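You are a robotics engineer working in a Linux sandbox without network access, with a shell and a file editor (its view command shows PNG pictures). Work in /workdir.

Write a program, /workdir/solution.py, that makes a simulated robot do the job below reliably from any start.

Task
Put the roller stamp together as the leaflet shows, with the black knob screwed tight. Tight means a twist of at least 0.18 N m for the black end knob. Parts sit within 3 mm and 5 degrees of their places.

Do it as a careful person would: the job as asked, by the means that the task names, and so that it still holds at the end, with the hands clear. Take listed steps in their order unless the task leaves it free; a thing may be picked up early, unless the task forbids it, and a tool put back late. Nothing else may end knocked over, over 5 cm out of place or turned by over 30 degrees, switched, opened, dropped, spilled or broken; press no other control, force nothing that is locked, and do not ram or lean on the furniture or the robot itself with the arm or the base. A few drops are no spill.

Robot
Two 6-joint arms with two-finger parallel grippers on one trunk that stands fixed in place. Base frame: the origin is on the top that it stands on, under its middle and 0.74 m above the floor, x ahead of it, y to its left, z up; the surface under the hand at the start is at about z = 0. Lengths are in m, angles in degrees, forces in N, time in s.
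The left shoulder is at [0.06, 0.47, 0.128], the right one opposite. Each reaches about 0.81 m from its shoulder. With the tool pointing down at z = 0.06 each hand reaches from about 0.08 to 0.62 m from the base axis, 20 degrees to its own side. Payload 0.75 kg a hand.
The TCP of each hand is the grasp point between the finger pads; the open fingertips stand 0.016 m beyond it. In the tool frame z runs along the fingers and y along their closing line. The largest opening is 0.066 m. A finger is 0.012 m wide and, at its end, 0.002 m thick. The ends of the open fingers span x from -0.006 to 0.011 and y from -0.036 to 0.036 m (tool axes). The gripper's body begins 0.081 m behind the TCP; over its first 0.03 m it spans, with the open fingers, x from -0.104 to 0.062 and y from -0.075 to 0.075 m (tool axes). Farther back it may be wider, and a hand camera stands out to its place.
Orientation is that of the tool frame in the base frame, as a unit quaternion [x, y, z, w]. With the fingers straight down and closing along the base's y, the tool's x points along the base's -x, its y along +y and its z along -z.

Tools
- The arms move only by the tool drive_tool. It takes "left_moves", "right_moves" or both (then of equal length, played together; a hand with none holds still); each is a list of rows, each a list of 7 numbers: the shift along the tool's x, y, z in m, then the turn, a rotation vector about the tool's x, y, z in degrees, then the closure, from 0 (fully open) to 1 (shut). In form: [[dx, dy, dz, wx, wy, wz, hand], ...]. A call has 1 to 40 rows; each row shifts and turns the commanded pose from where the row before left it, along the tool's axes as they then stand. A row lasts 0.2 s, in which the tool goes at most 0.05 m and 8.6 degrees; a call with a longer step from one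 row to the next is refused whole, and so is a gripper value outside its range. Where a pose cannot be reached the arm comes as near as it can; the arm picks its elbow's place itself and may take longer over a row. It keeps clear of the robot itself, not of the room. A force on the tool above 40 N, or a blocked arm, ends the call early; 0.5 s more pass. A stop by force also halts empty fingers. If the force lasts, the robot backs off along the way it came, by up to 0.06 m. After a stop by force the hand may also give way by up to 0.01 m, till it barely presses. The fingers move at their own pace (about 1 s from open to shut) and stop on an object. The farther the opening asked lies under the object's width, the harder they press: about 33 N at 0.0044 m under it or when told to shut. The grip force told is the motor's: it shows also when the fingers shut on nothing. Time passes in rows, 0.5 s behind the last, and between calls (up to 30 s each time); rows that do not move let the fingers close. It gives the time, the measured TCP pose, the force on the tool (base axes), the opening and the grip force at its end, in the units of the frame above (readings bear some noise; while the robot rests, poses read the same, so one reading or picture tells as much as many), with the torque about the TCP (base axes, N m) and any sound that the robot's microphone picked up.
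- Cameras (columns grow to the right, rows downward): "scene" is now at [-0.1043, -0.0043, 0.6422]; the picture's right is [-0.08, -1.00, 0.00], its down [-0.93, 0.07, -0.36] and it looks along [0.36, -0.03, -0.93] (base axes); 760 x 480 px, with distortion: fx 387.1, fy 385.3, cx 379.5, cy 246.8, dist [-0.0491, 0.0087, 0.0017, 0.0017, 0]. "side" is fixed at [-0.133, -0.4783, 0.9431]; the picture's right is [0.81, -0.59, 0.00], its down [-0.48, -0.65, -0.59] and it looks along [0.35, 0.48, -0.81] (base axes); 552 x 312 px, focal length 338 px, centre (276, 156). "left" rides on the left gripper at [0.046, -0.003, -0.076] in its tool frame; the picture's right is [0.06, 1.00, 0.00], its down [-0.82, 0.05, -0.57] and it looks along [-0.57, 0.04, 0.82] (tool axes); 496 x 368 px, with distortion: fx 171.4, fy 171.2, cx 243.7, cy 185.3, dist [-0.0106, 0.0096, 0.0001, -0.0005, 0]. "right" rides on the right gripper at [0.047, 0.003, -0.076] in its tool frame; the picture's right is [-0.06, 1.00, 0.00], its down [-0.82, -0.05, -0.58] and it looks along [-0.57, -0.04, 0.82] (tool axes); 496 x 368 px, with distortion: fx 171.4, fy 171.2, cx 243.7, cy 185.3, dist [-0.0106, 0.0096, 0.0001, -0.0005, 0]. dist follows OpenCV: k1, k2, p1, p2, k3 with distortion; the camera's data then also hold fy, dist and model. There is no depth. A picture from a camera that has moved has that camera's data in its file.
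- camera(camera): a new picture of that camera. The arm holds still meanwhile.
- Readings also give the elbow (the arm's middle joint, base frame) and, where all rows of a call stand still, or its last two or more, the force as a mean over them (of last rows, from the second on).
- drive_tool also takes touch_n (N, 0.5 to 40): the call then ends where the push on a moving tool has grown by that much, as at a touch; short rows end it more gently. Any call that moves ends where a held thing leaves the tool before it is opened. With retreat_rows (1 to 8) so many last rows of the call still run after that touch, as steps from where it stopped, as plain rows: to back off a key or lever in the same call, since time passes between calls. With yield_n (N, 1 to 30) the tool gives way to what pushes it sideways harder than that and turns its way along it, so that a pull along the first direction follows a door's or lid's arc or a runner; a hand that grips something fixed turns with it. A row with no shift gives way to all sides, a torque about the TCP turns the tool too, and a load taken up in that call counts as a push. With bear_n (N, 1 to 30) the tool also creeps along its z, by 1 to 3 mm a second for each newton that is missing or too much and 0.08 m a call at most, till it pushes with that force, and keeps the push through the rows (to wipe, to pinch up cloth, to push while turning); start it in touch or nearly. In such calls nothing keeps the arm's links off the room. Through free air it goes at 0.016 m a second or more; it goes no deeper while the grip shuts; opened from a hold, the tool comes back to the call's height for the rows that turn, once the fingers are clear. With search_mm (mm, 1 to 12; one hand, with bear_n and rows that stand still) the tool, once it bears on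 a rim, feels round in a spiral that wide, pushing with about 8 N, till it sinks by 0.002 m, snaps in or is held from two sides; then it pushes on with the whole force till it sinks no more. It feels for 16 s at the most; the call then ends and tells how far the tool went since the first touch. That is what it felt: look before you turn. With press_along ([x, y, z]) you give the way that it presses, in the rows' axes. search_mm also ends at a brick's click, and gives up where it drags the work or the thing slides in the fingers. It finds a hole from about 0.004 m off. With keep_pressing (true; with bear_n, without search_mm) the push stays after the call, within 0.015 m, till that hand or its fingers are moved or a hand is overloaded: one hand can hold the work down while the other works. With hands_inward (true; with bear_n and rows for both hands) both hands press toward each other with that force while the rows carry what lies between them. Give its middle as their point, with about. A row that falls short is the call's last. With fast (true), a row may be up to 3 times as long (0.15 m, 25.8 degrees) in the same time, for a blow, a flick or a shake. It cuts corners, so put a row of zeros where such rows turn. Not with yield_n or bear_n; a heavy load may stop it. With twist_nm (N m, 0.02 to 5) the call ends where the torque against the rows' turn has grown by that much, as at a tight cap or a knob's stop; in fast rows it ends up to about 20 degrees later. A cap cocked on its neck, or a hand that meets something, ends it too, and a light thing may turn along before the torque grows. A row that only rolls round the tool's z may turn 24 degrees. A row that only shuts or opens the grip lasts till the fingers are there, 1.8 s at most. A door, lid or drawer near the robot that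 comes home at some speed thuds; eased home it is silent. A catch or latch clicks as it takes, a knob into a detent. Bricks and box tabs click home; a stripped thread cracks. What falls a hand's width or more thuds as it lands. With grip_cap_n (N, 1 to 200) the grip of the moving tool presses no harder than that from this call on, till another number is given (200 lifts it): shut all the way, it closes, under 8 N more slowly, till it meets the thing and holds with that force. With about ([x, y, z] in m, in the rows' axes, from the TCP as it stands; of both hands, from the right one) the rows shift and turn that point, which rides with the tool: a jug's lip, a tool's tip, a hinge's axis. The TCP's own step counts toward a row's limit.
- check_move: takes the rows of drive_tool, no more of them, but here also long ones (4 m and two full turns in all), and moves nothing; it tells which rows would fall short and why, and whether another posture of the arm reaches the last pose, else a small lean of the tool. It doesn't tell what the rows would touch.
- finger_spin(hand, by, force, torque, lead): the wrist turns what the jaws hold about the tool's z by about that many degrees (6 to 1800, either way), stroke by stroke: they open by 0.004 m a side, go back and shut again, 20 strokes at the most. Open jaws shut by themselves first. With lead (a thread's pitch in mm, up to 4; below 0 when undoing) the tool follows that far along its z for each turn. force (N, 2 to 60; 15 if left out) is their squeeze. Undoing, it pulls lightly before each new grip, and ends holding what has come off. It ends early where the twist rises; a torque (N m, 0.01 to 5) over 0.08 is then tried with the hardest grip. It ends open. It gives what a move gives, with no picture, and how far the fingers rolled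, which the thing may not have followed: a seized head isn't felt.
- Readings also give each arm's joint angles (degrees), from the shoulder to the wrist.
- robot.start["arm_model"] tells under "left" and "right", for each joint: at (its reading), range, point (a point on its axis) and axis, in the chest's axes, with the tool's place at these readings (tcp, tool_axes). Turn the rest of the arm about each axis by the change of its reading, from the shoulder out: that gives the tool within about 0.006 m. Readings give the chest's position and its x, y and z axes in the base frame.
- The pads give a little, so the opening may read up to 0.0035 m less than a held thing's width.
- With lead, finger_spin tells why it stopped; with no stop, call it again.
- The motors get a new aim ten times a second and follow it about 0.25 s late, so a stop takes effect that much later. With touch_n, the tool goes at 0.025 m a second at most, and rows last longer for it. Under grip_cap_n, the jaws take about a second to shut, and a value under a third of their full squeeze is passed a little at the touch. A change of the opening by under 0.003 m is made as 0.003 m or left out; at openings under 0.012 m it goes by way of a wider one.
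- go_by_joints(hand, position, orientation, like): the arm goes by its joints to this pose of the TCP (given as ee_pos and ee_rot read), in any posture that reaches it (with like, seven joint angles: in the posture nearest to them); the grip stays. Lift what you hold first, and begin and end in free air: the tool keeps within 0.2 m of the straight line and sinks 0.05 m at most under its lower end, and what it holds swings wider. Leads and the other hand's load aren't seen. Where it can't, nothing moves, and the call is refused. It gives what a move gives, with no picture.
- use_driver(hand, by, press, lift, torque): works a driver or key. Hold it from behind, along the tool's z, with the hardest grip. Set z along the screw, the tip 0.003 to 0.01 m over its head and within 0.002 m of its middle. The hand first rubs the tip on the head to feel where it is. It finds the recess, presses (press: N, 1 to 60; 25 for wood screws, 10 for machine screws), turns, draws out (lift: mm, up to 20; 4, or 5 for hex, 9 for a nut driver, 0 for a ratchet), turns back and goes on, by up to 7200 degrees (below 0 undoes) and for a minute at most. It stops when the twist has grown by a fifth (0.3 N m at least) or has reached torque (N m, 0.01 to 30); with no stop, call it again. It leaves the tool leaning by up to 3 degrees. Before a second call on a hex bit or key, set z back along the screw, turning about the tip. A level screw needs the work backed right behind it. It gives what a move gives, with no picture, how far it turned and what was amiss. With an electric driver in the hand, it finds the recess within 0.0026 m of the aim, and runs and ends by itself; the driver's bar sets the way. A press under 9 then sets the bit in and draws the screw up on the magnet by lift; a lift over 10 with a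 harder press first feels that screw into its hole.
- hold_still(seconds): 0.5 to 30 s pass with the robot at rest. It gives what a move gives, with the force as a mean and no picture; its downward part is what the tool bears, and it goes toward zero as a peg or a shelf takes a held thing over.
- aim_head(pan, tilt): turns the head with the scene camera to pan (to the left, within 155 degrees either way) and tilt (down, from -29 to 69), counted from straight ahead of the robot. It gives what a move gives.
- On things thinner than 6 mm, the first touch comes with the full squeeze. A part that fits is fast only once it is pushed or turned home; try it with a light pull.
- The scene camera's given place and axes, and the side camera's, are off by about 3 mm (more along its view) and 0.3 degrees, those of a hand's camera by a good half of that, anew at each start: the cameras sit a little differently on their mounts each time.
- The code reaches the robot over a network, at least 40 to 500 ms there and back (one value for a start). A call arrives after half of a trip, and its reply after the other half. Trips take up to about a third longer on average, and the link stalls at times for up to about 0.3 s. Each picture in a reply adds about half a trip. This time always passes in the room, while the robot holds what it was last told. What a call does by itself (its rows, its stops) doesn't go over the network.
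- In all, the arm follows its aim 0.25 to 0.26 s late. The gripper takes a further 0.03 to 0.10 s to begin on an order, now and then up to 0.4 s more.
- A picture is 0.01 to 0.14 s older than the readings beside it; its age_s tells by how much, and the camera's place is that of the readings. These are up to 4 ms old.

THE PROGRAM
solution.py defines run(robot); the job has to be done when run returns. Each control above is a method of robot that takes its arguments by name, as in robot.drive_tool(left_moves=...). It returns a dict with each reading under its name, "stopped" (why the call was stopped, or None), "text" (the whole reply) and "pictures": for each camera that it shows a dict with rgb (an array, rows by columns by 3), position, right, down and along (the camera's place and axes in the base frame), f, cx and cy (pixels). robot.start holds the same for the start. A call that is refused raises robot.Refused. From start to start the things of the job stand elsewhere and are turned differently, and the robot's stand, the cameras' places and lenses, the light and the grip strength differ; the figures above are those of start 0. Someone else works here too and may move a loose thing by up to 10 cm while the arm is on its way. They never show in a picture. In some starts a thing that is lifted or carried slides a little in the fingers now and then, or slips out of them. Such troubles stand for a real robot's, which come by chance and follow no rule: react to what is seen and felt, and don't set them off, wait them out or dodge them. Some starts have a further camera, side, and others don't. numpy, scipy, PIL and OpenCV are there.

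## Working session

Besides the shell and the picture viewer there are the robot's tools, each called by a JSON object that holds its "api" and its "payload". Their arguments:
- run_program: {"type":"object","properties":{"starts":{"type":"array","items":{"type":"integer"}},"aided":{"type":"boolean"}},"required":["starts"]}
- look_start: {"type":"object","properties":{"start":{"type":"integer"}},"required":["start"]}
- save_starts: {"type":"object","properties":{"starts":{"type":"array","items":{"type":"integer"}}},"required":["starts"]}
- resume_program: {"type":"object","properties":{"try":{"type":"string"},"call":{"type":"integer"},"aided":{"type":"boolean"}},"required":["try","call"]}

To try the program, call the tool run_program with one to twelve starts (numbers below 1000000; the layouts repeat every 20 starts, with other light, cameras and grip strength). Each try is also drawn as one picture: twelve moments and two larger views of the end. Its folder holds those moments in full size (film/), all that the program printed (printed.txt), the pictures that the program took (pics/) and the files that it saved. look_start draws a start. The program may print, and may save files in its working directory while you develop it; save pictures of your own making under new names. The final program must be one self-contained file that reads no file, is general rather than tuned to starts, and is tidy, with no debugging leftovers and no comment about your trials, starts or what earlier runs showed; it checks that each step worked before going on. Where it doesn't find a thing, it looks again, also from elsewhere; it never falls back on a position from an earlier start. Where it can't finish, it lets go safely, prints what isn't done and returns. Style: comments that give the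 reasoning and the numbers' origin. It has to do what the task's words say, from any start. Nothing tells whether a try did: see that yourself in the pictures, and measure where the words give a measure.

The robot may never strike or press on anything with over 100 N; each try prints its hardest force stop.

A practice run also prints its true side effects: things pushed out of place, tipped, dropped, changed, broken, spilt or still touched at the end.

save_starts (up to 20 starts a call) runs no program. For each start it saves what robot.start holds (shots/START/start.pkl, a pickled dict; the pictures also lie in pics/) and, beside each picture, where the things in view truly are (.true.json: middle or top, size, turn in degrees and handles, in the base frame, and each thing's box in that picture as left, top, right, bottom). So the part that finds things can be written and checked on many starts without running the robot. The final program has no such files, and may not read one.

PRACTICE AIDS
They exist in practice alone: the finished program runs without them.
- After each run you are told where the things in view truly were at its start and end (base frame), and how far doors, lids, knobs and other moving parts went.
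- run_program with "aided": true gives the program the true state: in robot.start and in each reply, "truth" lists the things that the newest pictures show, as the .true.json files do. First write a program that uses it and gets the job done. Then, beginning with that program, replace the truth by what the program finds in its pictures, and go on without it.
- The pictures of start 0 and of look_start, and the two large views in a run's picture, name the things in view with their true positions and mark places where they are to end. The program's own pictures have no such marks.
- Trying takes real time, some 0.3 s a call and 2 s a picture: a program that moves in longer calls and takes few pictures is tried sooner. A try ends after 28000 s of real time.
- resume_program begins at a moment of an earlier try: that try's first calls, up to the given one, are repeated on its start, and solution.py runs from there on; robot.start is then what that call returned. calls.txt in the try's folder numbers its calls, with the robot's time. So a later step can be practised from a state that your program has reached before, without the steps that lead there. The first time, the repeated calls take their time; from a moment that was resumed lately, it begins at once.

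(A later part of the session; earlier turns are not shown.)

```bash
cd /workdir && ls && wc -l src/* dev/* && cat src/a_geom.py src/b_view.py
```

```text
dev
pics
runs
shots
solution.py
src
start0
tmp
    78 src/a_geom.py
   248 src/b_view.py
   240 src/c_arm.py
   241 src/d_things.py
   442 src/e_job.py
    37 dev/backl.py
    21 dev/build.py
    22 dev/col.py
    14 dev/dbg.py
    37 dev/e1.py
    51 dev/e2.py
    45 dev/e3.py
    22 dev/e4.py
    19 dev/fing.py
    60 dev/fing2.py
    85 dev/fitbody.py
    61 dev/fitkin.py
    25 dev/fitplay.py
    18 dev/kf.py
    29 dev/kin.py
    16 dev/lag.py
    24 dev/lay.py
    31 dev/lib0.py
    77 dev/lib1.py
    13 dev/load.py
    18 dev/mont.py
     6 dev/mv.py
    42 dev/off.py
    73 dev/pre.py
    13 dev/r1.py
    23 dev/r2.py
    29 dev/r3.py
    20 dev/r4.py
    19 dev/r5.py
    10 dev/t1.py
    35 dev/t2.py
     6 dev/t3.py
    62 dev/t4.py
    22 dev/t5.py
    53 dev/t6.py
    30 dev/t7.py
    12 dev/t8.py
    76 dev/vis0.py
    11 dev/z1.py
  2516 total
import copy

import cv2
import numpy as np
from scipy import ndimage
from scipy.optimize import least_squares
from scipy.spatial.transform import Rotation

MM = 0.001
DEG = np.pi / 180
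X, Y, Z = np.eye(3)
inv = np.linalg.inv
norm = np.linalg.norm


# ---------------------------------------------------------------- geometry

def unit(v):
    return v / np.maximum(norm(v, axis=-1, keepdims=True), 1e-12)


def pose(rotation=np.eye(3), place=(0, 0, 0)):
    matrix = np.eye(4)
    matrix[:3, :3], matrix[:3, 3] = rotation, place
    return matrix


def shift(vector):
    return pose(place=vector)


def turn(vector):
    """Rotation matrix of a rotation vector."""
    return cv2.Rodrigues(np.asarray(vector, float))[0]


def turn_vector(rotation):
    return Rotation.from_matrix(rotation).as_rotvec()


def turn_onto(a, b):
    """The smallest rotation that takes direction a to direction b."""
    return turn(unit(np.cross(a, b)) * angle_between(a, b))


def angle_between(a, b):
    return np.arctan2(norm(np.cross(a, b)), np.dot(a, b))


def heading(direction):
    return np.arctan2(direction[1], direction[0])


def wrapped(angle):
    return (angle + np.pi) % (2 * np.pi) - np.pi


def apply(matrix, points):
    return np.asarray(points) @ matrix[:3, :3].T + matrix[:3, 3]


def moved(matrix, step):
    """The pose shifted by step[:3] and turned about its own origin by step[3:], both in base axes."""
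    return pose(turn(step[3:6]) @ matrix[:3, :3], matrix[:3, 3] + step[:3])


def gap(start, end):
    """The step that moved() needs to get from one pose to another."""
    return np.r_[end[:3, 3] - start[:3, 3], turn_vector(end[:3, :3] @ start[:3, :3].T)]


def upright(place, yaw=0.0):
    return pose(turn(Z * yaw), place)


def pointing_down(camera_side, lean=0.0):
    """Tool axes with the fingers down and the camera toward a heading; lean swings the tips to the camera's side."""
    return turn(Z * camera_side) @ np.diag([1.0, -1.0, -1.0]) @ turn(Y * lean)


# ---------------------------------------------------------------- pictures

def tint(red, green, blue, spread, palest=0.55):
    """A test for a material by its share of each colour, which shadows leave alone and gloss only pales."""
    hue = np.array([red, green, blue], np.float32) - 1 / 3

    def likeness(rgb):
        off = (rgb + 0.01) / (rgb.sum(-1, keepdims=True) + 0.03) - 1 / 3
        depth = np.clip(off @ hue / max(hue @ hue, 1e-9), palest, 1.4)
        return np.exp(-0.5 * ((off - depth[..., None] * hue) ** 2).sum(-1) / spread ** 2)
    return likeness


def ramp(value, zero, one):
    return np.clip((value - zero) / (one - zero), 0, 1)


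# Colours as measured with the table set to (1, 1, 1).
TEAL = tint(0.15, 0.41, 0.44, 0.035, 0.65)
YELLOW = tint(0.47, 0.39, 0.14, 0.025, 0.75)
PINK = tint(0.43, 0.24, 0.33, 0.022, 0.65)
RED = tint(0.57, 0.24, 0.19, 0.025, 0.45)
FELT = tint(0.297, 0.359, 0.344, 0.014, 0.9)
WOOD = tint(0.39, 0.345, 0.265, 0.015, 0.7)
GREY = tint(1 / 3, 1 / 3, 1 / 3, 0.025)


def WHITE(rgb):
    return GREY(rgb) * ramp(rgb.min(-1), 0.15, 0.5)


def BLACK(rgb):
    return ramp(rgb.max(-1), 0.48, 0.28)


class View:
    """A picture in the table's white, with the camera's lens and pose."""

    def __init__(self, picture):
        rgb = picture["rgb"].astype(np.float32)
        sample = rgb[::4, ::4].reshape(-1, 3)
        pale = sample.min(1)
        self.rgb = rgb / np.median(sample[pale >= np.percentile(pale, 80)], axis=0).astype(np.float32)
        axes = np.array([picture["right"], picture["down"], picture["along"]]).T
        self.pose = pose(Rotation.from_matrix(axes).as_matrix(), picture["position"])
        self.lens = np.array([[picture["f"], 0, picture["cx"]],
                              [0, picture.get("fy", picture["f"]), picture["cy"]], [0, 0, 1.0]])
        self.bend = np.array(picture.get("dist", np.zeros(5)), float)
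        self.covered = np.zeros(rgb.shape[:2], np.uint8)

    @property
    def eye(self):
        return self.pose[:3, 3]

    def pixels(self, points):
        """Where points of the base frame show; those far outside the field of view land off the picture."""
        local = (np.asarray(points) - self.eye) @ self.pose[:3, :3]
        depth = np.maximum(local[..., 2], 1e-4)
        x, y = np.clip(local[..., 0] / depth, -2.5, 2.5), np.clip(local[..., 1] / depth, -2.5, 2.5)
        k1, k2, p1, p2, k3 = self.bend
        r2 = np.minimum(x * x + y * y, 3.5)
        scale = 1 + r2 * (k1 + r2 * (k2 + r2 * k3))
        bent = np.stack([x * scale + 2 * p1 * x * y + p2 * (r2 + 2 * x * x),
                         y * scale + 2 * p2 * x * y + p1 * (r2 + 2 * y * y)], -1)
        return bent * np.diag(self.lens)[:2] + self.lens[:2, 2]

    def colours(self, pixels):
        """Colours at a 2-D array of pixel places."""
        return cv2.remap(self.rgb, pixels.astype(np.float32), None, cv2.INTER_LINEAR, borderMode=cv2.BORDER_REPLICATE)

    def shows(self, pixels):
        """Which pixel places lie in the picture and not behind something known."""
        height, width = self.covered.shape
        column, row = np.round(pixels[..., 0]).astype(int), np.round(pixels[..., 1]).astype(int)
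        inside = (column > 2) & (column < width - 3) & (row > 2) & (row < height - 3)
        return inside & (self.covered[np.clip(row, 0, height - 1), np.clip(column, 0, width - 1)] == 0)

    def paint(self, mask, points, margin=0):
        """Marks the convex hull of the points in a mask of the picture's size."""
        hull = cv2.convexHull(np.round(self.pixels(points) * 16).astype(np.int32))
        cv2.fillConvexPoly(mask, hull, 1, shift=4)
        if margin:
            cv2.polylines(mask, [hull], True, 1, 2 * margin, shift=4)
        return mask


# ---------------------------------------------------------------- outlines and their fit

def beyond(a, b):
    """Signed distance from the quadrant in which a and b are both negative."""
    return np.hypot(np.maximum(a, 0), np.maximum(b, 0)) + np.minimum(np.maximum(a, b), 0)


class Prism:
    """An upright solid over a rectangle with rounded corners; a circle is the limiting case. Sizes in mm."""

    def __init__(self, back, front, half_width, radii, bottom, top, bevel=0.0, pitch=1.5):
        corners = [(front - radii[1], 1, radii[1]), (back + radii[0], 1, radii[0]),
                   (back + radii[0], -1, radii[0]), (front - radii[1], -1, radii[1])]
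        angles = np.linspace(0, 90 * DEG, 25) + np.arange(4)[:, None] * 90 * DEG
        path = np.concatenate([x + 1j * side * (half_width - radius) + (radius - bevel) * np.exp(1j * arc)
                               for (x, side, radius), arc in zip(corners, angles)])
        path, angles = np.r_[path, path[0]], np.r_[angles.ravel(), 360 * DEG]
        length = np.r_[0, np.cumsum(np.abs(np.diff(path)))]
        marks = np.linspace(0, length[-1], max(20, int(length[-1] / pitch)), endpoint=False)
        path, angles = np.interp(marks, length, path), np.interp(marks, length, angles)
        self.rim = np.c_[path.real, path.imag, 0 * marks] * MM
        self.outward = np.c_[np.cos(angles), np.sin(angles), 0 * marks]
        self.bottom, self.top, self.bevel = (bottom + bevel) * MM, (top - bevel) * MM, bevel * MM
        self.corners = np.vstack([self.rim + self.outward * self.bevel + Z * z * MM for z in (bottom, top)])
        self.middle = np.array([back + front, 0, bottom + top]) * MM / 2
        self.half, self.radii = np.array([front - back, 2 * half_width, top - bottom]) * MM / 2, np.array(radii) * MM

    def distance(self, points):
        """How far the points are from the solid; below zero inside it."""
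        points = points - self.middle
        radius = np.where(points[..., 0] < 0, *self.radii)
        x, y, above = np.moveaxis(np.abs(points) - self.half, -1, 0)
        beside = beyond(x + radius, y + radius) - radius
        return beyond(beside, above)

    def edges(self, eye, kinds):
        """Points on the edges seen from the eye, and for each the direction out of the solid, across the sight line.

        Kinds: 'far' and 'near' halves of the top's rim, the 'foot', and the two 'flanks' of the silhouette.
        """
        facing = ((eye - self.rim) * self.outward).sum(1) > 0
        along = np.cross(Z, self.outward)
        above, below = eye[2] > self.top, eye[2] < self.bottom
        top, foot = self.rim + Z * self.top, self.rim + Z * self.bottom
        flanks = np.flatnonzero(facing != np.roll(facing, 1))
        heights = np.arange(self.bottom + MM, self.top - 0.5 * MM, 1.5 * MM)
        lines = {"far": (top[facing != above], along[facing != above] * (1 if above else -1)),
                 "near": (top[facing & above], along[facing & above]),
                 "foot": (foot[facing != below], along[facing != below] * (-1 if below else 1)),
                 "flanks": ((self.rim[flanks, None] + Z * heights[:, None]).reshape(-1, 3),
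                            np.repeat(np.where(facing[flanks], -1, 1), len(heights))[:, None] * Z)}
        points, tangents = (np.vstack([lines[kind][i] for kind in kinds]) for i in (0, 1))
        across = unit(np.cross(tangents, eye - points))
        return points + across * self.bevel, across

    def blocks(self, eye, points):
        """Which sight lines from the eye through the points meet the solid."""
        rays = points - eye
        normals = np.vstack([self.outward, Z, -Z])
        room = np.r_[((self.rim - eye) * self.outward).sum(1), self.top - eye[2], eye[2] - self.bottom] + self.bevel
        speed = rays @ normals.T
        with np.errstate(divide="ignore", invalid="ignore"):
            at = room / speed
        return np.where(speed < 0, at, 0).max(1) < np.where(speed > 0, at, np.inf).min(1)


def cylinder(radius, bottom, top, x=0.0):
    return Prism(x - radius, x + radius, radius, (radius, radius), bottom, top)


TOP = ("far", "near")
SILHOUETTE = ("far", "foot", "flanks")


def joined(*pieces):
    return tuple(np.vstack(column) for column in zip(*pieces))


def hollow(piece):
    """An outline with its material on the other side: a hole, or a pin in front of the material."""
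    return piece[0], -piece[1]


def clear_of(piece, eye, *solids):
    keep = ~np.any([solid.blocks(eye, piece[0] + piece[1] * 0.5 * MM) for solid in solids], axis=0)
    return piece[0][keep], piece[1][keep]


def match_edges(view, shape, placed, reach, slide=(0.0, 0.0)):
    """Seeks the picture's edge across each visible point of an outline, up to reach pixels away.

    An edge is a peak of the colour gradient that has the shape's material just inside it.
    Returns the points (base frame), their outward directions scaled to pixels per metre, the search
    directions in the picture, the offsets found (pixels) and the edges' strengths (0 to 1).
    """
    points, across = shape.outline(apply(inv(placed), view.eye))
    points, across = apply(placed, points), across @ placed[:3, :3].T
    pixels = view.pixels(points)
    stretch = (view.pixels(points + across * 1e-5) - pixels) / 1e-5
    pixels += slide
    seen = view.shows(pixels) | shape.in_hand
    points, across, pixels, stretch = points[seen], across[seen], pixels[seen], stretch[seen]
    way = unit(stretch)
    if not seen.any():
        return points, across, way, np.zeros(0), np.zeros(0)
    steps = np.arange(-reach - 3, reach + 3.01, 0.25)
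    colours = view.colours(pixels[:, None] + steps[:, None] * way[:, None])
    slope = 4 * norm(ndimage.gaussian_filter1d(colours, 2.5, axis=1, order=1, mode="nearest"), axis=2)
    before, here, after = slope[:, 11:-13], slope[:, 12:-12], slope[:, 13:-11]
    strength = here / (here + 0.08) * shape.material(colours[:, 4:-20]) * ((here >= before) & (here > after))
    best = np.arange(len(points)), np.argmax(strength * np.exp(-0.5 * (steps[12:-12] / reach) ** 2), axis=1)
    summit = 0.5 * (before - after)[best] / np.minimum((before - 2 * here + after)[best], -1e-6)
    offsets = steps[12:-12][best[1]] + 0.25 * np.clip(summit, -0.5, 0.5)
    return points, across * norm(stretch, axis=1)[:, None], way, offsets, strength[best]


class Fit:
    """The pose at which a shape's outline lies on the edges in one or more views.

    prior is the expected pose and spread its uncertainty (x, y, z, and turns about them). The last view
    is the reference; each earlier one may slide by about a pixel, the error left in its camera's pose.
    """

    def __init__(self, views, shape, prior, spread, reaches=(8, 5, 3, 2, 1.5), start=None):
        self.pose = prior if start is None else start
        extras = np.zeros((len(views), 3))
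        # Per view: the slide, and a blur's outward push on all edges (pixels).
        stiffness = np.tile([1 / 1.0, 1 / 1.0, 1 / 0.2], (len(views), 1))
        stiffness[-1, :2] = 1e3
        stiffness = np.r_[1 / np.asarray(spread), stiffness.ravel()]
        for reach in reaches:
            self.matches = [match_edges(view, shape, self.pose, reach, extra[:2]) for view, extra in zip(views, extras)]
            rows = []
            for i, (points, across, way, offsets, strength) in enumerate(self.matches):
                own = np.zeros((len(points), len(views), 3))
                own[:, i] = np.c_[way, np.ones(len(points))]
                rows.append(np.c_[across, np.cross(points - self.pose[:3, 3], across),
                                  own.reshape(len(points), extras.size), offsets - extras[i, 2], strength])
            rows = np.vstack(rows)
            slopes, offsets, strength = rows[:, :-2], rows[:, -2], rows[:, -1]
            state = np.r_[gap(prior, self.pose), extras.ravel()]
            step = np.zeros(len(state))
            for scale in reach * np.array([0.7, 0.5, 0.35, 0.25, 0.25]):
                # Neighbouring points err together, so each counts as good to twice the scale only.
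                weights = strength / (1 + ((offsets - slopes @ step) / scale) ** 2) ** 2 / (2 * scale) ** 2
                normal = slopes.T @ (slopes * weights[:, None]) + np.diag(stiffness ** 2)
                step = np.linalg.solve(normal, slopes.T @ (weights * offsets) - stiffness ** 2 * state)
            self.pose = moved(self.pose, step)
            extras += step[6:].reshape(-1, 3)
        self.count = len(offsets)
        self.extras = extras
        self.score = np.sum(strength * np.exp(-0.5 * ((offsets - slopes @ step) / 0.5) ** 2)) / max(self.count, 30)
        self.spread = np.sqrt(np.diag(inv(normal))[:6])


class Shape:
    """What a thing looks like: its outline as seen from an eye in its own frame, and its material."""

    def __init__(self, outline, material, in_hand=False):
        self.outline, self.material, self.in_hand = outline, material, in_hand
```

```bash
cd /workdir && cat src/c_arm.py src/d_things.py
```

```text
# ---------------------------------------------------------------- the arm

OPEN = 66 * MM                  # the largest opening
TIP = 16.3 * MM                 # the fingertips' ends along the tool's z
PAD = 3 * MM                    # the middle of a fingertip along the tool's x


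def finger_lines(width, side):
    """Three straight edges of a finger that its camera sees, as pairs of ends in the tool frame."""
    ends = np.array([[[-20.0, 5.1, -35.0], [-2.7, 0.3, 13.0]],
                     [[0.0, 0.0, 16.3], [5.5, 0.0, 16.3]],
                     [[8.3, 5.5, 13.0], [13.7, 15.2, -12.0]]]) * MM
    return (ends + Y * width / 2) * [1, side, 1]


def fingers_shape(width):
    def outline(eye):
        pieces = []
        for side in (1, -1):
            for (start, end), count in zip(finger_lines(width, side), (25, 10, 20)):
                points = np.linspace(start, end, count)
                pieces.append((points, unit(np.cross((start - end) * side, eye - points))))
        return joined(*pieces)
    return Shape(outline, BLACK)


def hand_points(width):
    """Points all over the hand in the tool frame: the tapered fingers, then rail, bracket, camera and wrist."""
    points = [(x, side * (y + width / MM / 2), TIP / MM - depth)
              for depth in (0, 4, 9, 15, 22, 30, 40, 52, 66) for side in (1, -1)
              for x in np.linspace(-2 - 0.37 * depth, 8 + 0.25 * depth, 3) for y in (0.1 * depth, 3 + 0.42 * depth)]
    points += [(x, side * y, z) for side in (1, -1)
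               for x, y, z in ((22, 75, -81), (-22, 75, -81), (22, 75, -111), (-22, 75, -111), (0, 0, -81), (22, 35, -81),
                               (-22, 35, -81), (-104, 38, -83), (-104, 0, -83), (-120, 38, -125), (-120, 0, -125),
                               (-65, 38, -105), (62, 12, -80), (48, 12, -72), (40, 40, -200), (-40, 40, -200))]
    return np.array(points) * MM


class Arm:
    """One arm. Poses here are true ones: the motors' readings corrected by what the hand's camera has shown."""

    JOINTS = [0, 1, 3, 4, 5, 6]         # the third of the seven readings is a dummy

    def __init__(self, robot, side):
        self.robot, self.side = robot, side
        start = robot.start
        model = start["arm_model"][side]
        chest = pose(np.array(start["chest axes"]).T, start["chest position"])
        self.zero = np.array(model["at"])[self.JOINTS] * DEG
        self.limits = np.array(model["range"])[self.JOINTS].T * DEG
        self.points = apply(chest, np.array(model["point"])[self.JOINTS])
        self.axes = unit(np.array(model["axis"])[self.JOINTS] @ chest[:3, :3].T)
        self.rest = chest @ pose(Rotation.from_matrix(np.array(model["tool_axes"]).T).as_matrix(), model["tcp"])
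        self.base = self.points[0] * [1, 1, 0]
        self.offset, self.sag = np.zeros(6), np.zeros(6)
        # A joint comes to rest off its command by a bias that depends on the posture, plus the play that
        # friction leaves against its last direction. A Kalman filter per joint keeps track of the two.
        self.trail = np.c_[np.zeros(6), [0.27, 0.45, 0.38, 0.12, 0.07, 0.26]] * DEG
        self.doubt = np.tile(np.diag([0.5, 0.12]) * DEG, (6, 1, 1)) ** 2
        self.closure = 0.0
        self.mount = None               # the camera's pose in the tool frame
        self.boards = None              # where this arm finds the boards
        self.load = None                # the thing in the hand, and its pose in the tool frame
        self.grip = None
        self.read(start)
        self.command = self.joints
        self.told_mount = inv(self.chain(self.joints)[0]) @ View(start["pictures"][side]).pose

    def chain(self, joints):
        """The tool's pose at these joint angles, and its Jacobian."""
        rotation, place, axes, points = np.eye(3), np.zeros(3), [], []
        for axis, point, angle in zip(self.axes, self.points, joints - self.zero):
            axes.append(rotation @ axis)
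            points.append(rotation @ point + place)
            rotation = rotation @ turn(axis * angle)
            place = points[-1] - rotation @ point
        tool = pose(rotation, place) @ self.rest
        return tool, np.c_[np.cross(axes, tool[:3, 3] - np.array(points)), axes].T

    def true_pose(self, joints):
        """Each joint is off by a constant, and bends with the lever that gravity has on it."""
        return self.chain(joints + self.offset + self.sag * self.chain(joints)[1][2])

    def read(self, reply):
        """Takes in a reply. The joints read to 0.1 degrees only, so the finer TCP reading sharpens them."""
        self.reply = reply
        self.width = reply[self.side + "_gripper_width"]
        joints = np.array(reply[self.side + "_joint angles"])[self.JOINTS] * DEG
        told = pose(Rotation.from_quat(reply[self.side + "_ee_rot"]).as_matrix(), reply[self.side + "_ee_pos"])
        tool, jacobian = self.chain(joints)
        trust = np.repeat([10.0, 0.7], 3)
        self.joints = joints + np.linalg.lstsq(np.vstack([jacobian * trust[:, None], np.eye(6)]),
                                               np.r_[gap(tool, told) * trust, np.zeros(6)], rcond=None)[0]

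    @property
    def pose(self):
        return self.true_pose(self.joints)[0]

    def solve(self, goal, joints=None):
        """Joint angles for a pose, elbow up and a little inside the joints' ranges, or None."""
        if joints is None:
            joints = self.zero.copy()
            joints[0] += wrapped(heading(goal[:3, 3] - 0.2 * goal[:3, 2] - self.base)
                                 - heading(self.rest[:3, 3] - self.base)) * self.axes[0, 2]
            tool = self.chain(joints)[0]
            joints[5] += turn_vector(tool[:3, :3].T @ turn_onto(goal[:3, 2], tool[:3, 2]) @ goal[:3, :3])[2]
        for _ in range(25):
            tool, jacobian = self.true_pose(joints)
            error = gap(tool, goal)
            if np.abs(error).max() < 2e-5:
                joints = wrapped(joints)
                inside = np.all(joints > self.limits[0] + 2 * DEG) and np.all(joints < self.limits[1] - 2 * DEG)
                return joints if inside else None
            step = np.linalg.solve(jacobian.T @ jacobian + 1e-5 * np.eye(6), jacobian.T @ error)
            joints = joints + step / max(1, np.abs(step).max() / 0.4)
        return None

    def drive(self, rows, **options):
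        """Sends rows of six numbers, with the present closure."""
        rows = [[float(value) for value in (*row, self.closure)] for row in rows]
        for first in range(0, len(rows), 40):
            self.read(self.robot.drive_tool(**{self.side + "_moves": rows[first:first + 40]}, **options))
            if self.reply["stopped"]:
                break
        return self.reply["stopped"]

    def path(self, first, goal, stride):
        """Joint angles along a straight way to the goal, or None if it's out of reach."""
        start, last = self.true_pose(first)[0][:3, 3], self.solve(goal)
        if last is None:
            return None
        count = int(max(norm(goal[:3, 3] - start) / stride, np.abs(last - first).max() / (6 * DEG))) + 1
        stations = []
        for share in np.linspace(0, 1, count + 1)[1:]:
            # The orientation follows the joints' own way, so the wrist never turns through its stop.
            between = first + share * (last - first)
            joints = self.solve(pose(self.true_pose(between)[0][:3, :3], start + share * (goal[:3, 3] - start)), between)
            stations.append(between if joints is None else joints)
        return stations

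    def move(self, goal, stride=30 * MM, free=True):
        """One straight move, with each joint's command led by what it will trail. Tells whether it was stopped.

        Only moves that are known to end in free air teach the filter: it would take a contact for a bias.
        """
        first, rows = self.joints, []
        stations = self.path(first, goal, stride)
        if stations is None:
            raise Trouble(f"the {self.side} hand can't reach {np.round(goal[:3, 3], 3)}")
        bias, play = self.trail[:, 0], np.maximum(self.trail[:, 1], 0.03 * DEG)
        lead = np.clip((self.command - first - bias) / play, -1, 1)
        for before, joints in zip([first] + stations, stations):
            lead = np.clip(lead + (joints - before) / (0.04 * DEG), -1, 1)
            command = joints + bias + lead * play
            step = inv(self.chain(self.command)[0]) @ self.chain(command)[0]
            self.command = command
            spin = turn_vector(step[:3, :3])
            parts = int(max(norm(step[:3, 3]) / (49 * MM), norm(spin) / (8.5 * DEG))) + 1
            rows += [[*(turn(-spin * i / parts) @ step[:3, 3] / parts), *(spin / parts / DEG)] for i in range(parts)]
        stopped = self.drive(rows)
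        LOG.append(dict(side=self.side, first=first, last=stations[-1], q=self.joints, cmd=self.command, centre=bias.copy(), play=play, lead=lead * play, free=free, err=gap(goal, self.pose), n=len(rows), F=self.reply[self.side + "_ft_force"], M=self.reply[self.side + "_torque"], t=self.reply["time"]))  # dev
        self.doubt += np.diag([0.1 * DEG + 0.015 * np.abs(self.joints - first).max(), 0.01 * DEG]) ** 2
        if stopped:
            self.lose_track()
        elif free:
            slopes = np.c_[np.ones(6), lead]
            shared = np.einsum("jab,jb->ja", self.doubt, slopes)
            gain = shared / ((slopes * shared).sum(1, keepdims=True) + (0.15 * DEG) ** 2)
            self.trail += gain * (stations[-1] - self.joints)[:, None]
            self.doubt -= gain[:, :, None] * shared[:, None, :]
        return stopped

    def lose_track(self):
        """For calls that leave the command where they please."""
        self.command = self.joints + self.trail[:, 0]
        self.doubt[:, 0, 0] += DEG ** 2

    def go(self, goal, within=2 * MM, stride=30 * MM):
        """Moves in free air until the tool is that near to the goal; in height, where it's softest, twice that."""
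        for _ in range(6):
            stopped = self.move(goal, stride)
            if stopped:
                raise Trouble(f"the {self.side} hand was stopped: {stopped}")
            if self.is_at(goal, within):
                break

    def is_at(self, goal, within):
        return norm(gap(goal, self.pose) * [1, 1, 0.5, 0.04, 0.04, 0.04]) < within

    def set_fingers(self, width, **options):
        self.closure = float(np.clip(1 - width / OPEN, 0, 1))
        self.drive([np.zeros(6)] * 2, **options)

    def look(self):
        """A picture of the hand's camera, at its true pose and with the fingers marked as covering it."""
        reply = self.robot.camera(camera=self.side)
        note_truth(reply)  # dev
        view = View(reply["pictures"][self.side])
        # The arm creeps a little even at rest; the camera's told pose says where it has got to.
        tool, jacobian = self.chain(self.joints)
        self.joints = self.joints + np.linalg.solve(jacobian, gap(tool, view.pose @ inv(self.told_mount)))
        if self.mount is None:
            # The camera sits a millimetre or two off its told place; the fingers in its picture show how.
            view.pose = self.told_mount
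            fingers = Fit([view], fingers_shape(self.width), np.eye(4), [2 * MM] * 3 + [0.2 * DEG] * 3,
                          (12, 8, 5, 3, 2, 1.5))
            self.mount = inv(fingers.pose) @ view.pose
        view.pose, view.joints, view.tool = self.pose @ self.mount, self.joints, self.pose
        for side in (1, -1):
            root = np.array([[-25, 8, -50], [25, 20, -35], [30, 30, -40], [0, 60, -60]]) * MM + Y * self.width / 2
            tip = np.array([[7.7, 0, 16.3]]) * MM + Y * self.width / 2
            corners = np.vstack([finger_lines(self.width, side).reshape(-1, 3), np.vstack([root, tip]) * [1, side, 1]])
            view.paint(view.covered, apply(self.pose, corners), 3)
        return view

    def calibrate(self, sightings, boards):
        """Fits the joints' offsets and sag, and the boards' places, to edges of the boards seen from many postures.

        A sighting holds the joints, a board's index, points on that board and the planes through the camera's
        eye on which they were seen (normals in camera axes).
        """
        spread = np.r_[[1 * DEG] * 3, [3 * DEG] * 3, [0.7 * DEG] * 6, np.tile([2.5 * MM, 2.5 * MM, 0.5 * DEG], len(boards))]

        def residuals(scaled):
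            values = scaled * spread
            self.offset, self.sag = values[:6], values[6:12]
            placed = [moved(board, np.r_[x, y, 0, 0, 0, yaw]) for board, (x, y, yaw) in zip(boards, values[12:].reshape(-1, 3))]
            self.boards = placed
            misses = [(unit(apply(inv(self.true_pose(joints)[0] @ self.mount) @ placed[index], points)) * normals).sum(1)
                      for joints, index, points, normals in sightings]
            return np.r_[np.concatenate(misses) / (0.3 * DEG), scaled]

        best = least_squares(residuals, np.zeros(len(spread)), loss="soft_l1", max_nfev=12)
        return np.median(np.abs(residuals(best.x)[:-len(spread)])) * 0.3 * DEG


class Trouble(Exception):
    """A step didn't work."""


# ---------------------------------------------------------------- the things (sizes in mm, measured in pictures)

# The body's frame: origin on the table under the axle, x from the block toward the axle.
BLOCK = Prism(-112.3, -34.0, 18.2, (8.3, 4.7), 0, 56.8, bevel=1.0, pitch=2.0)
TONGUE = Prism(-60, 18, 18, (2, 17), 0, 4, pitch=3.0)
AXLE = cylinder(5.5, 4, 57)
STUD = cylinder(2.65, 57, 72)
PIN = cylinder(2.2, 57, 63.7, x=-57.0)
STACK = cylinder(24, 4, 57)             # the room that the wheels take up

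BOARD = Prism(-90, 90, 90, (0.01, 0.01), 0, 9, pitch=10.0)
FELT_SQUARE = Prism(-86, 86, 86, (0.01, 0.01), 0, 9, pitch=5.0)
BOARD_SHAPE = Shape(lambda eye: FELT_SQUARE.edges(eye, TOP), FELT)
RIB = Prism(32, 77, 4, (0.01, 0.01), 9, 17, pitch=4.0)      # one board has two, 32 mm to either side of its middle

# What the hands have to keep off, with a margin.
TABLE = Prism(-1000, 1000, 1000, (1, 1), -100, 0, pitch=500)
POST = cylinder(65, 0, 700)
ARM_BASE = cylinder(110, 0, 200)
LEAFLET = Prism(-20, 200, 230, (1, 1), -100, 330, pitch=50)
LEAFLET_LEAN = 26 * DEG


class Thing(Shape):
    """A loose thing. Its frame's z is its axis and solids give its bulk.

    The fingers close along its y on a width, at the point waist, with their ends that much (reach) past it.
    """

    def __init__(self, name, outline, material, solids, width, reach, waist=(0, 0, 0), is_round=True):
        super().__init__(outline, material)
        self.name, self.solids, self.is_round = name, solids, is_round
        self.width, self.reach, self.waist = width * MM, reach * MM, np.array(waist) * MM
        self.corners = np.vstack([solid.corners for solid in solids])
        self.half_height = self.corners[:, 2].max()
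        self.reversible = len(solids) == 1
        self.pose = None
        self.seat = None                # where it belongs in the body's frame
        self.gates = []                 # the ends of the shafts that it has to pass on the way there: (z, x)


def either_face(outline):
    """Extends an outline of a top face to a thing that looks the same from below."""
    def mirrored(eye):
        mirror = np.array([1, 1, 1 if eye[2] > 0 else -1])
        return tuple(column * mirror for column in outline(eye * mirror))
    return mirrored


def make_body():
    def outline(eye):
        return joined(clear_of(BLOCK.edges(eye, ("far", "flanks")), eye, TONGUE), hollow(PIN.edges(eye, ("far",))))
    return Thing("body", outline, RED, [BLOCK, TONGUE, AXLE, STUD], 36.4, 10, (-66, 0, 42), is_round=False)


def make_ring(name, material, radius, thickness, edges):
    rim, bore = (cylinder(r, -thickness / 2, thickness / 2) for r in (radius, 6.2))
    outline = either_face(lambda eye: joined(rim.edges(eye, edges), hollow(bore.edges(eye, TOP))))
    return Thing(name, outline, material, [rim], 2 * radius, thickness / 2 - 2)


def make_wheel(colour, material):
    """Only its top face counts: the stamps stand out over the lower rim."""
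    return make_ring(colour + " wheel", material, 22.9, 12, TOP)


def make_spacer(which):
    return make_ring(which + " spacer", WHITE, 14.1, 8, TOP + ("foot",))


def make_plate():
    slab = Prism(-44, 44, 15.9, (1, 1), -2.5, 2.5, bevel=0.8)
    holes = [cylinder(3.6, -2.5, 2.1, x) for x in (-28.7, 28.7)]
    outline = either_face(lambda eye: joined(slab.edges(eye, ("far",)), *(hollow(hole.edges(eye, TOP)) for hole in holes)))
    return Thing("side plate", outline, RED, [slab], 31.8, 1.5, is_round=False)


def make_knob():
    disc, hub, bore = cylinder(12.9, -2.2, 8), cylinder(7.4, -8, -2.2), cylinder(3.0, -8, 8)
    mouth = either_face(lambda eye: hollow(bore.edges(eye, TOP)))

    def outline(eye):
        return joined(clear_of(disc.edges(eye, SILHOUETTE), eye, hub), clear_of(hub.edges(eye, SILHOUETTE), eye, disc), mouth(eye))
    return Thing("knob", outline, BLACK, [disc, hub], 25.8, 7.5, (0, 0, 2.9))


# ---------------------------------------------------------------- finding things from above

CELL = 1.5 * MM
GRID = np.stack(np.meshgrid(np.arange(-0.06, 0.62, CELL), np.arange(-0.62, 0.62, CELL), [0.0], indexing="ij"), -1)[:, :, 0]


def cells(points):
    """(column, row) in the grid under these points."""
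    return (np.asarray(points)[..., 1::-1] - GRID[0, 0, 1::-1]) / CELL


def around(place, radius):
    return norm(GRID[..., :2] - place[:2], axis=-1) < radius


def from_above(view, height):
    """The picture laid onto the grid at that height, and where it has anything to show."""
    pixels = view.pixels(GRID + Z * height)
    return view.colours(pixels), view.shows(pixels)


def stencil(outline_points):
    """A kernel that takes the mean over a convex outline round the origin."""
    size = int(np.abs(outline_points[:, :2]).max() / CELL) + 8
    hull = cv2.convexHull(np.round((outline_points[:, 1::-1] / CELL + size) * 16).astype(np.int32))
    return cv2.fillConvexPoly(np.zeros((2 * size + 1,) * 2, np.float32), hull, 1.0, shift=4)


def blob_score(likeness, mask, border=0.5):
    """How fully the material fills the mask at each place, less a share of how much of it lies just outside."""
    outside = cv2.dilate(mask, np.ones((11, 11))) - cv2.dilate(mask, np.ones((5, 5)))
    return cv2.filter2D(likeness.astype(np.float32), -1, mask / mask.sum() - border * outside / outside.sum())


def peaks(score, least, count, apart):
    """The best places of a score map, as (row, column)."""
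    score, found = score.copy(), []
    while len(found) < count and score.max() > least:
        row, column = np.unravel_index(np.argmax(score), score.shape)
        found.append((row, column))
        cv2.circle(score, (int(column), int(row)), int(apart / CELL), 0, -1)
    return found


def find_boards(view):
    """The two felt-covered boards, the left one first."""
    rgb, seen = from_above(view, BOARD.top)
    felt = (cv2.blur(FELT(cv2.blur(rgb, (3, 3))) * (rgb.max(-1) > 0.25) * seen, (3, 3)) > 0.5).astype(np.uint8)
    _, labels, stats, _ = cv2.connectedComponentsWithStats(felt)
    boards = []
    for label in 1 + np.argsort(-stats[1:, cv2.CC_STAT_AREA])[:4]:
        centre, size, angle = cv2.minAreaRect((GRID[labels == label][:, :2] / MM).astype(np.float32))
        if 150 < min(size) and max(size) < 200:
            guess = upright(np.r_[centre, 0] * MM, wrapped(4 * angle * DEG) / 4)
            boards.append(Fit([view], BOARD_SHAPE, guess, [10 * MM, 10 * MM, 0.1 * MM, 1e-3, 1e-3, 5 * DEG], (5, 3, 2, 1.5)).pose)
    return sorted(boards[:2], key=lambda board: -board[1, 3])


def find_ribs(view, boards):
    """The board that has the ribs and their two poses on it: the side of a board that shows most bare wood there."""
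    crest = np.linspace(36 * MM, 73 * MM, 20)[:, None] * X + RIB.top * Z
    sides = [(index, [upright((0, 0, 0), quarter * 90 * DEG) @ shift(Y * y * MM) for y in (32, -32)])
             for index in range(len(boards)) for quarter in range(4)]
    return max(sides, key=lambda side: WOOD(view.colours(view.pixels([apply(boards[side[0]] @ rib, crest) for rib in side[1]]))).sum())


def find_leaflet(view):
    """The middle of the leaflet's foot, with x pointing under the leaflet.

    Its bottom row has a red drawing larger than any real part; the foot is the long edge from shadow
    to white a few centimetres in front of that.
    """
    rgb, seen = from_above(view, 0.0)
    _, _, stats, centres = cv2.connectedComponentsWithStats(((RED(rgb) > 0.5) & seen & (GRID[..., 0] > 0.28)).astype(np.uint8))
    wide = [i for i in range(1, len(stats)) if stats[i, cv2.CC_STAT_WIDTH] * CELL > 0.14 and stats[i, cv2.CC_STAT_AREA] * CELL ** 2 > 0.006]
    if not wide:
        return None
    drawing = GRID[tuple(np.round(centres[wide[0]][::-1]).astype(int))]
    rise = np.clip(ndimage.gaussian_filter(rgb.min(-1), 1.5, order=(1, 0)), -0.02, 0.02)
    feet = [upright(drawing, yaw * DEG) @ shift([-ahead, 0.1, 0])
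            for yaw in np.arange(-15, 15.1, 1.0) for ahead in np.arange(0.05, 0.10, CELL)]
    line = np.linspace(-0.19, 0.19, 100)[:, None] * Y
    return max(feet, key=lambda foot: ndimage.map_coordinates(rise, cells(apply(foot, line)).T[::-1], order=1).sum())


def find_body(view, body, fitted, ground):
    """The upright body's pose: its silhouette is tried on the red patches, turned every way.

    Once wheels hide the tongue, it is their colours that tell the front from the back.
    """
    height = 30 * MM
    rgb, seen = from_above(view, height)
    red, wheels = RED(rgb) * seen * ground, np.max([material(rgb) for material in (TEAL, YELLOW, PINK)], axis=0) * seen
    pieces = [(BLOCK.corners, 1.0), (TONGUE.corners, 1.0)]
    pieces += [(apply(part.seat, part.corners), 1.0 if part.material is RED else 2.0) for part in fitted]
    best, found = 0.55, None
    for row, column in peaks(cv2.GaussianBlur(red.astype(np.float32), (0, 0), 12), 0.3, 2, 50 * MM):
        window = np.s_[max(row - 90, 0):row + 90, max(column - 90, 0):column + 90]
        for yaw in np.arange(0, 360, 6) * DEG:
            trial = upright(GRID[row, column], yaw) @ shift(X * 60 * MM)
            mask = np.zeros((201, 201), np.float32)
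            for corners, label in sorted(pieces, key=lambda piece: -norm(apply(trial, piece[0].mean(0)) - view.eye)):
                rays = apply(trial, corners) - view.eye
                shadow = view.eye + rays * (height - view.eye[2]) / rays[:, 2:]
                hull = cv2.convexHull(np.round((cells(shadow) - [column, row] + 100) * 16).astype(np.int32))
                cv2.fillConvexPoly(mask, hull, label, shift=4)
            score = blob_score(red[window], np.float32(mask == 1))
            if (mask == 2).any():
                score += 0.4 * blob_score(wheels[window], np.float32(mask == 2), 0)
            if score.max() > best:
                at = np.unravel_index(np.argmax(score), score.shape)
                best, found = score.max(), shift(GRID[window][at] - GRID[row, column]) @ trial
    say("   find body", round(float(best), 2), None if found is None else (found[:2, 3] / MM, heading(found[:3, 0]) / DEG))  # dev
    if found is None:
        return None
    return Fit([view], body, found, [4 * MM, 4 * MM, 0.1 * MM, 1e-3, 1e-3, 4 * DEG], (3, 2, 1.5)).pose


def find_part(view, part, ground):
    """Places on that ground where the part seems to lie, the likeliest first."""
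    height = 17 * MM
    rgb, seen = from_above(view, height)
    rim, yaws = part.solids[0].corners, np.zeros(1) if part.is_round else np.arange(0, 180, 7.5) * DEG
    if part.material is WHITE:
        # A white ring hardly stands out from the table, but its dark hole with white all round does.
        pale = rgb.min(-1) * GREY(rgb)
        ring = [np.roll(pale, np.round(10 * MM / CELL * np.array([np.cos(a), np.sin(a)])).astype(int), (0, 1))
                for a in np.arange(12) * 30 * DEG]
        scores = [2 * (np.sort(ring, axis=0)[1:6].mean(0) - cv2.blur(rgb.max(-1), (3, 3))) + 0.25]
    else:
        likeness = part.material(rgb) * seen
        scores = [blob_score(likeness, stencil(0.9 * rim @ turn(Z * yaw).T), 0.8) for yaw in yaws]
    best = np.max(scores, axis=0) * seen * ground
    found = peaks(best, 0.4, 3, 0.9 * np.ptp(rim[:, 0]))
    say("   find", part.name, [(round(float(best[at]), 2), (GRID[at][:2] / MM).round().tolist()) for at in found])  # dev
    return [upright(GRID[at] + Z * (height - part.half_height / 2), yaws[np.argmax([score[at] for score in scores])]) for at in found]


def measure(views, part, guess):
    """The best fit of a part that lies near the guess: flat, tilted over an edge, on its side or upside down."""
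    tilts = [(0, 1), (25, 6), (55, 6), (90, 8), (180, 1)] if part.is_round else [(0, 1), (18, 6)]
    yaw = turn(Z * heading(guess[:3, 0]))
    starts = [guess[:3, :3]] + [turn(turn(Z * way) @ X * tilt * DEG) @ yaw
                                for tilt, count in tilts for way in np.arange(count) * 2 * np.pi / count]
    spread = [8 * MM] * 3 + [25 * DEG] * 3
    fit = max((Fit(views, part, pose(start, guess[:3, 3]), spread) for start in starts), key=lambda fit: fit.score)
    if part.reversible and fit.pose[2, 2] < 0:
        fit.pose = fit.pose @ pose(turn(X * np.pi))
    if part.is_round:
        # With the frame's y level, a grip across it takes a tilted part at equal heights.
        axis = fit.pose[:3, 2]
        fit.pose[:3, :3] = turn(Z * heading(axis)) @ turn(Y * angle_between(axis, Z))
    return fit
```

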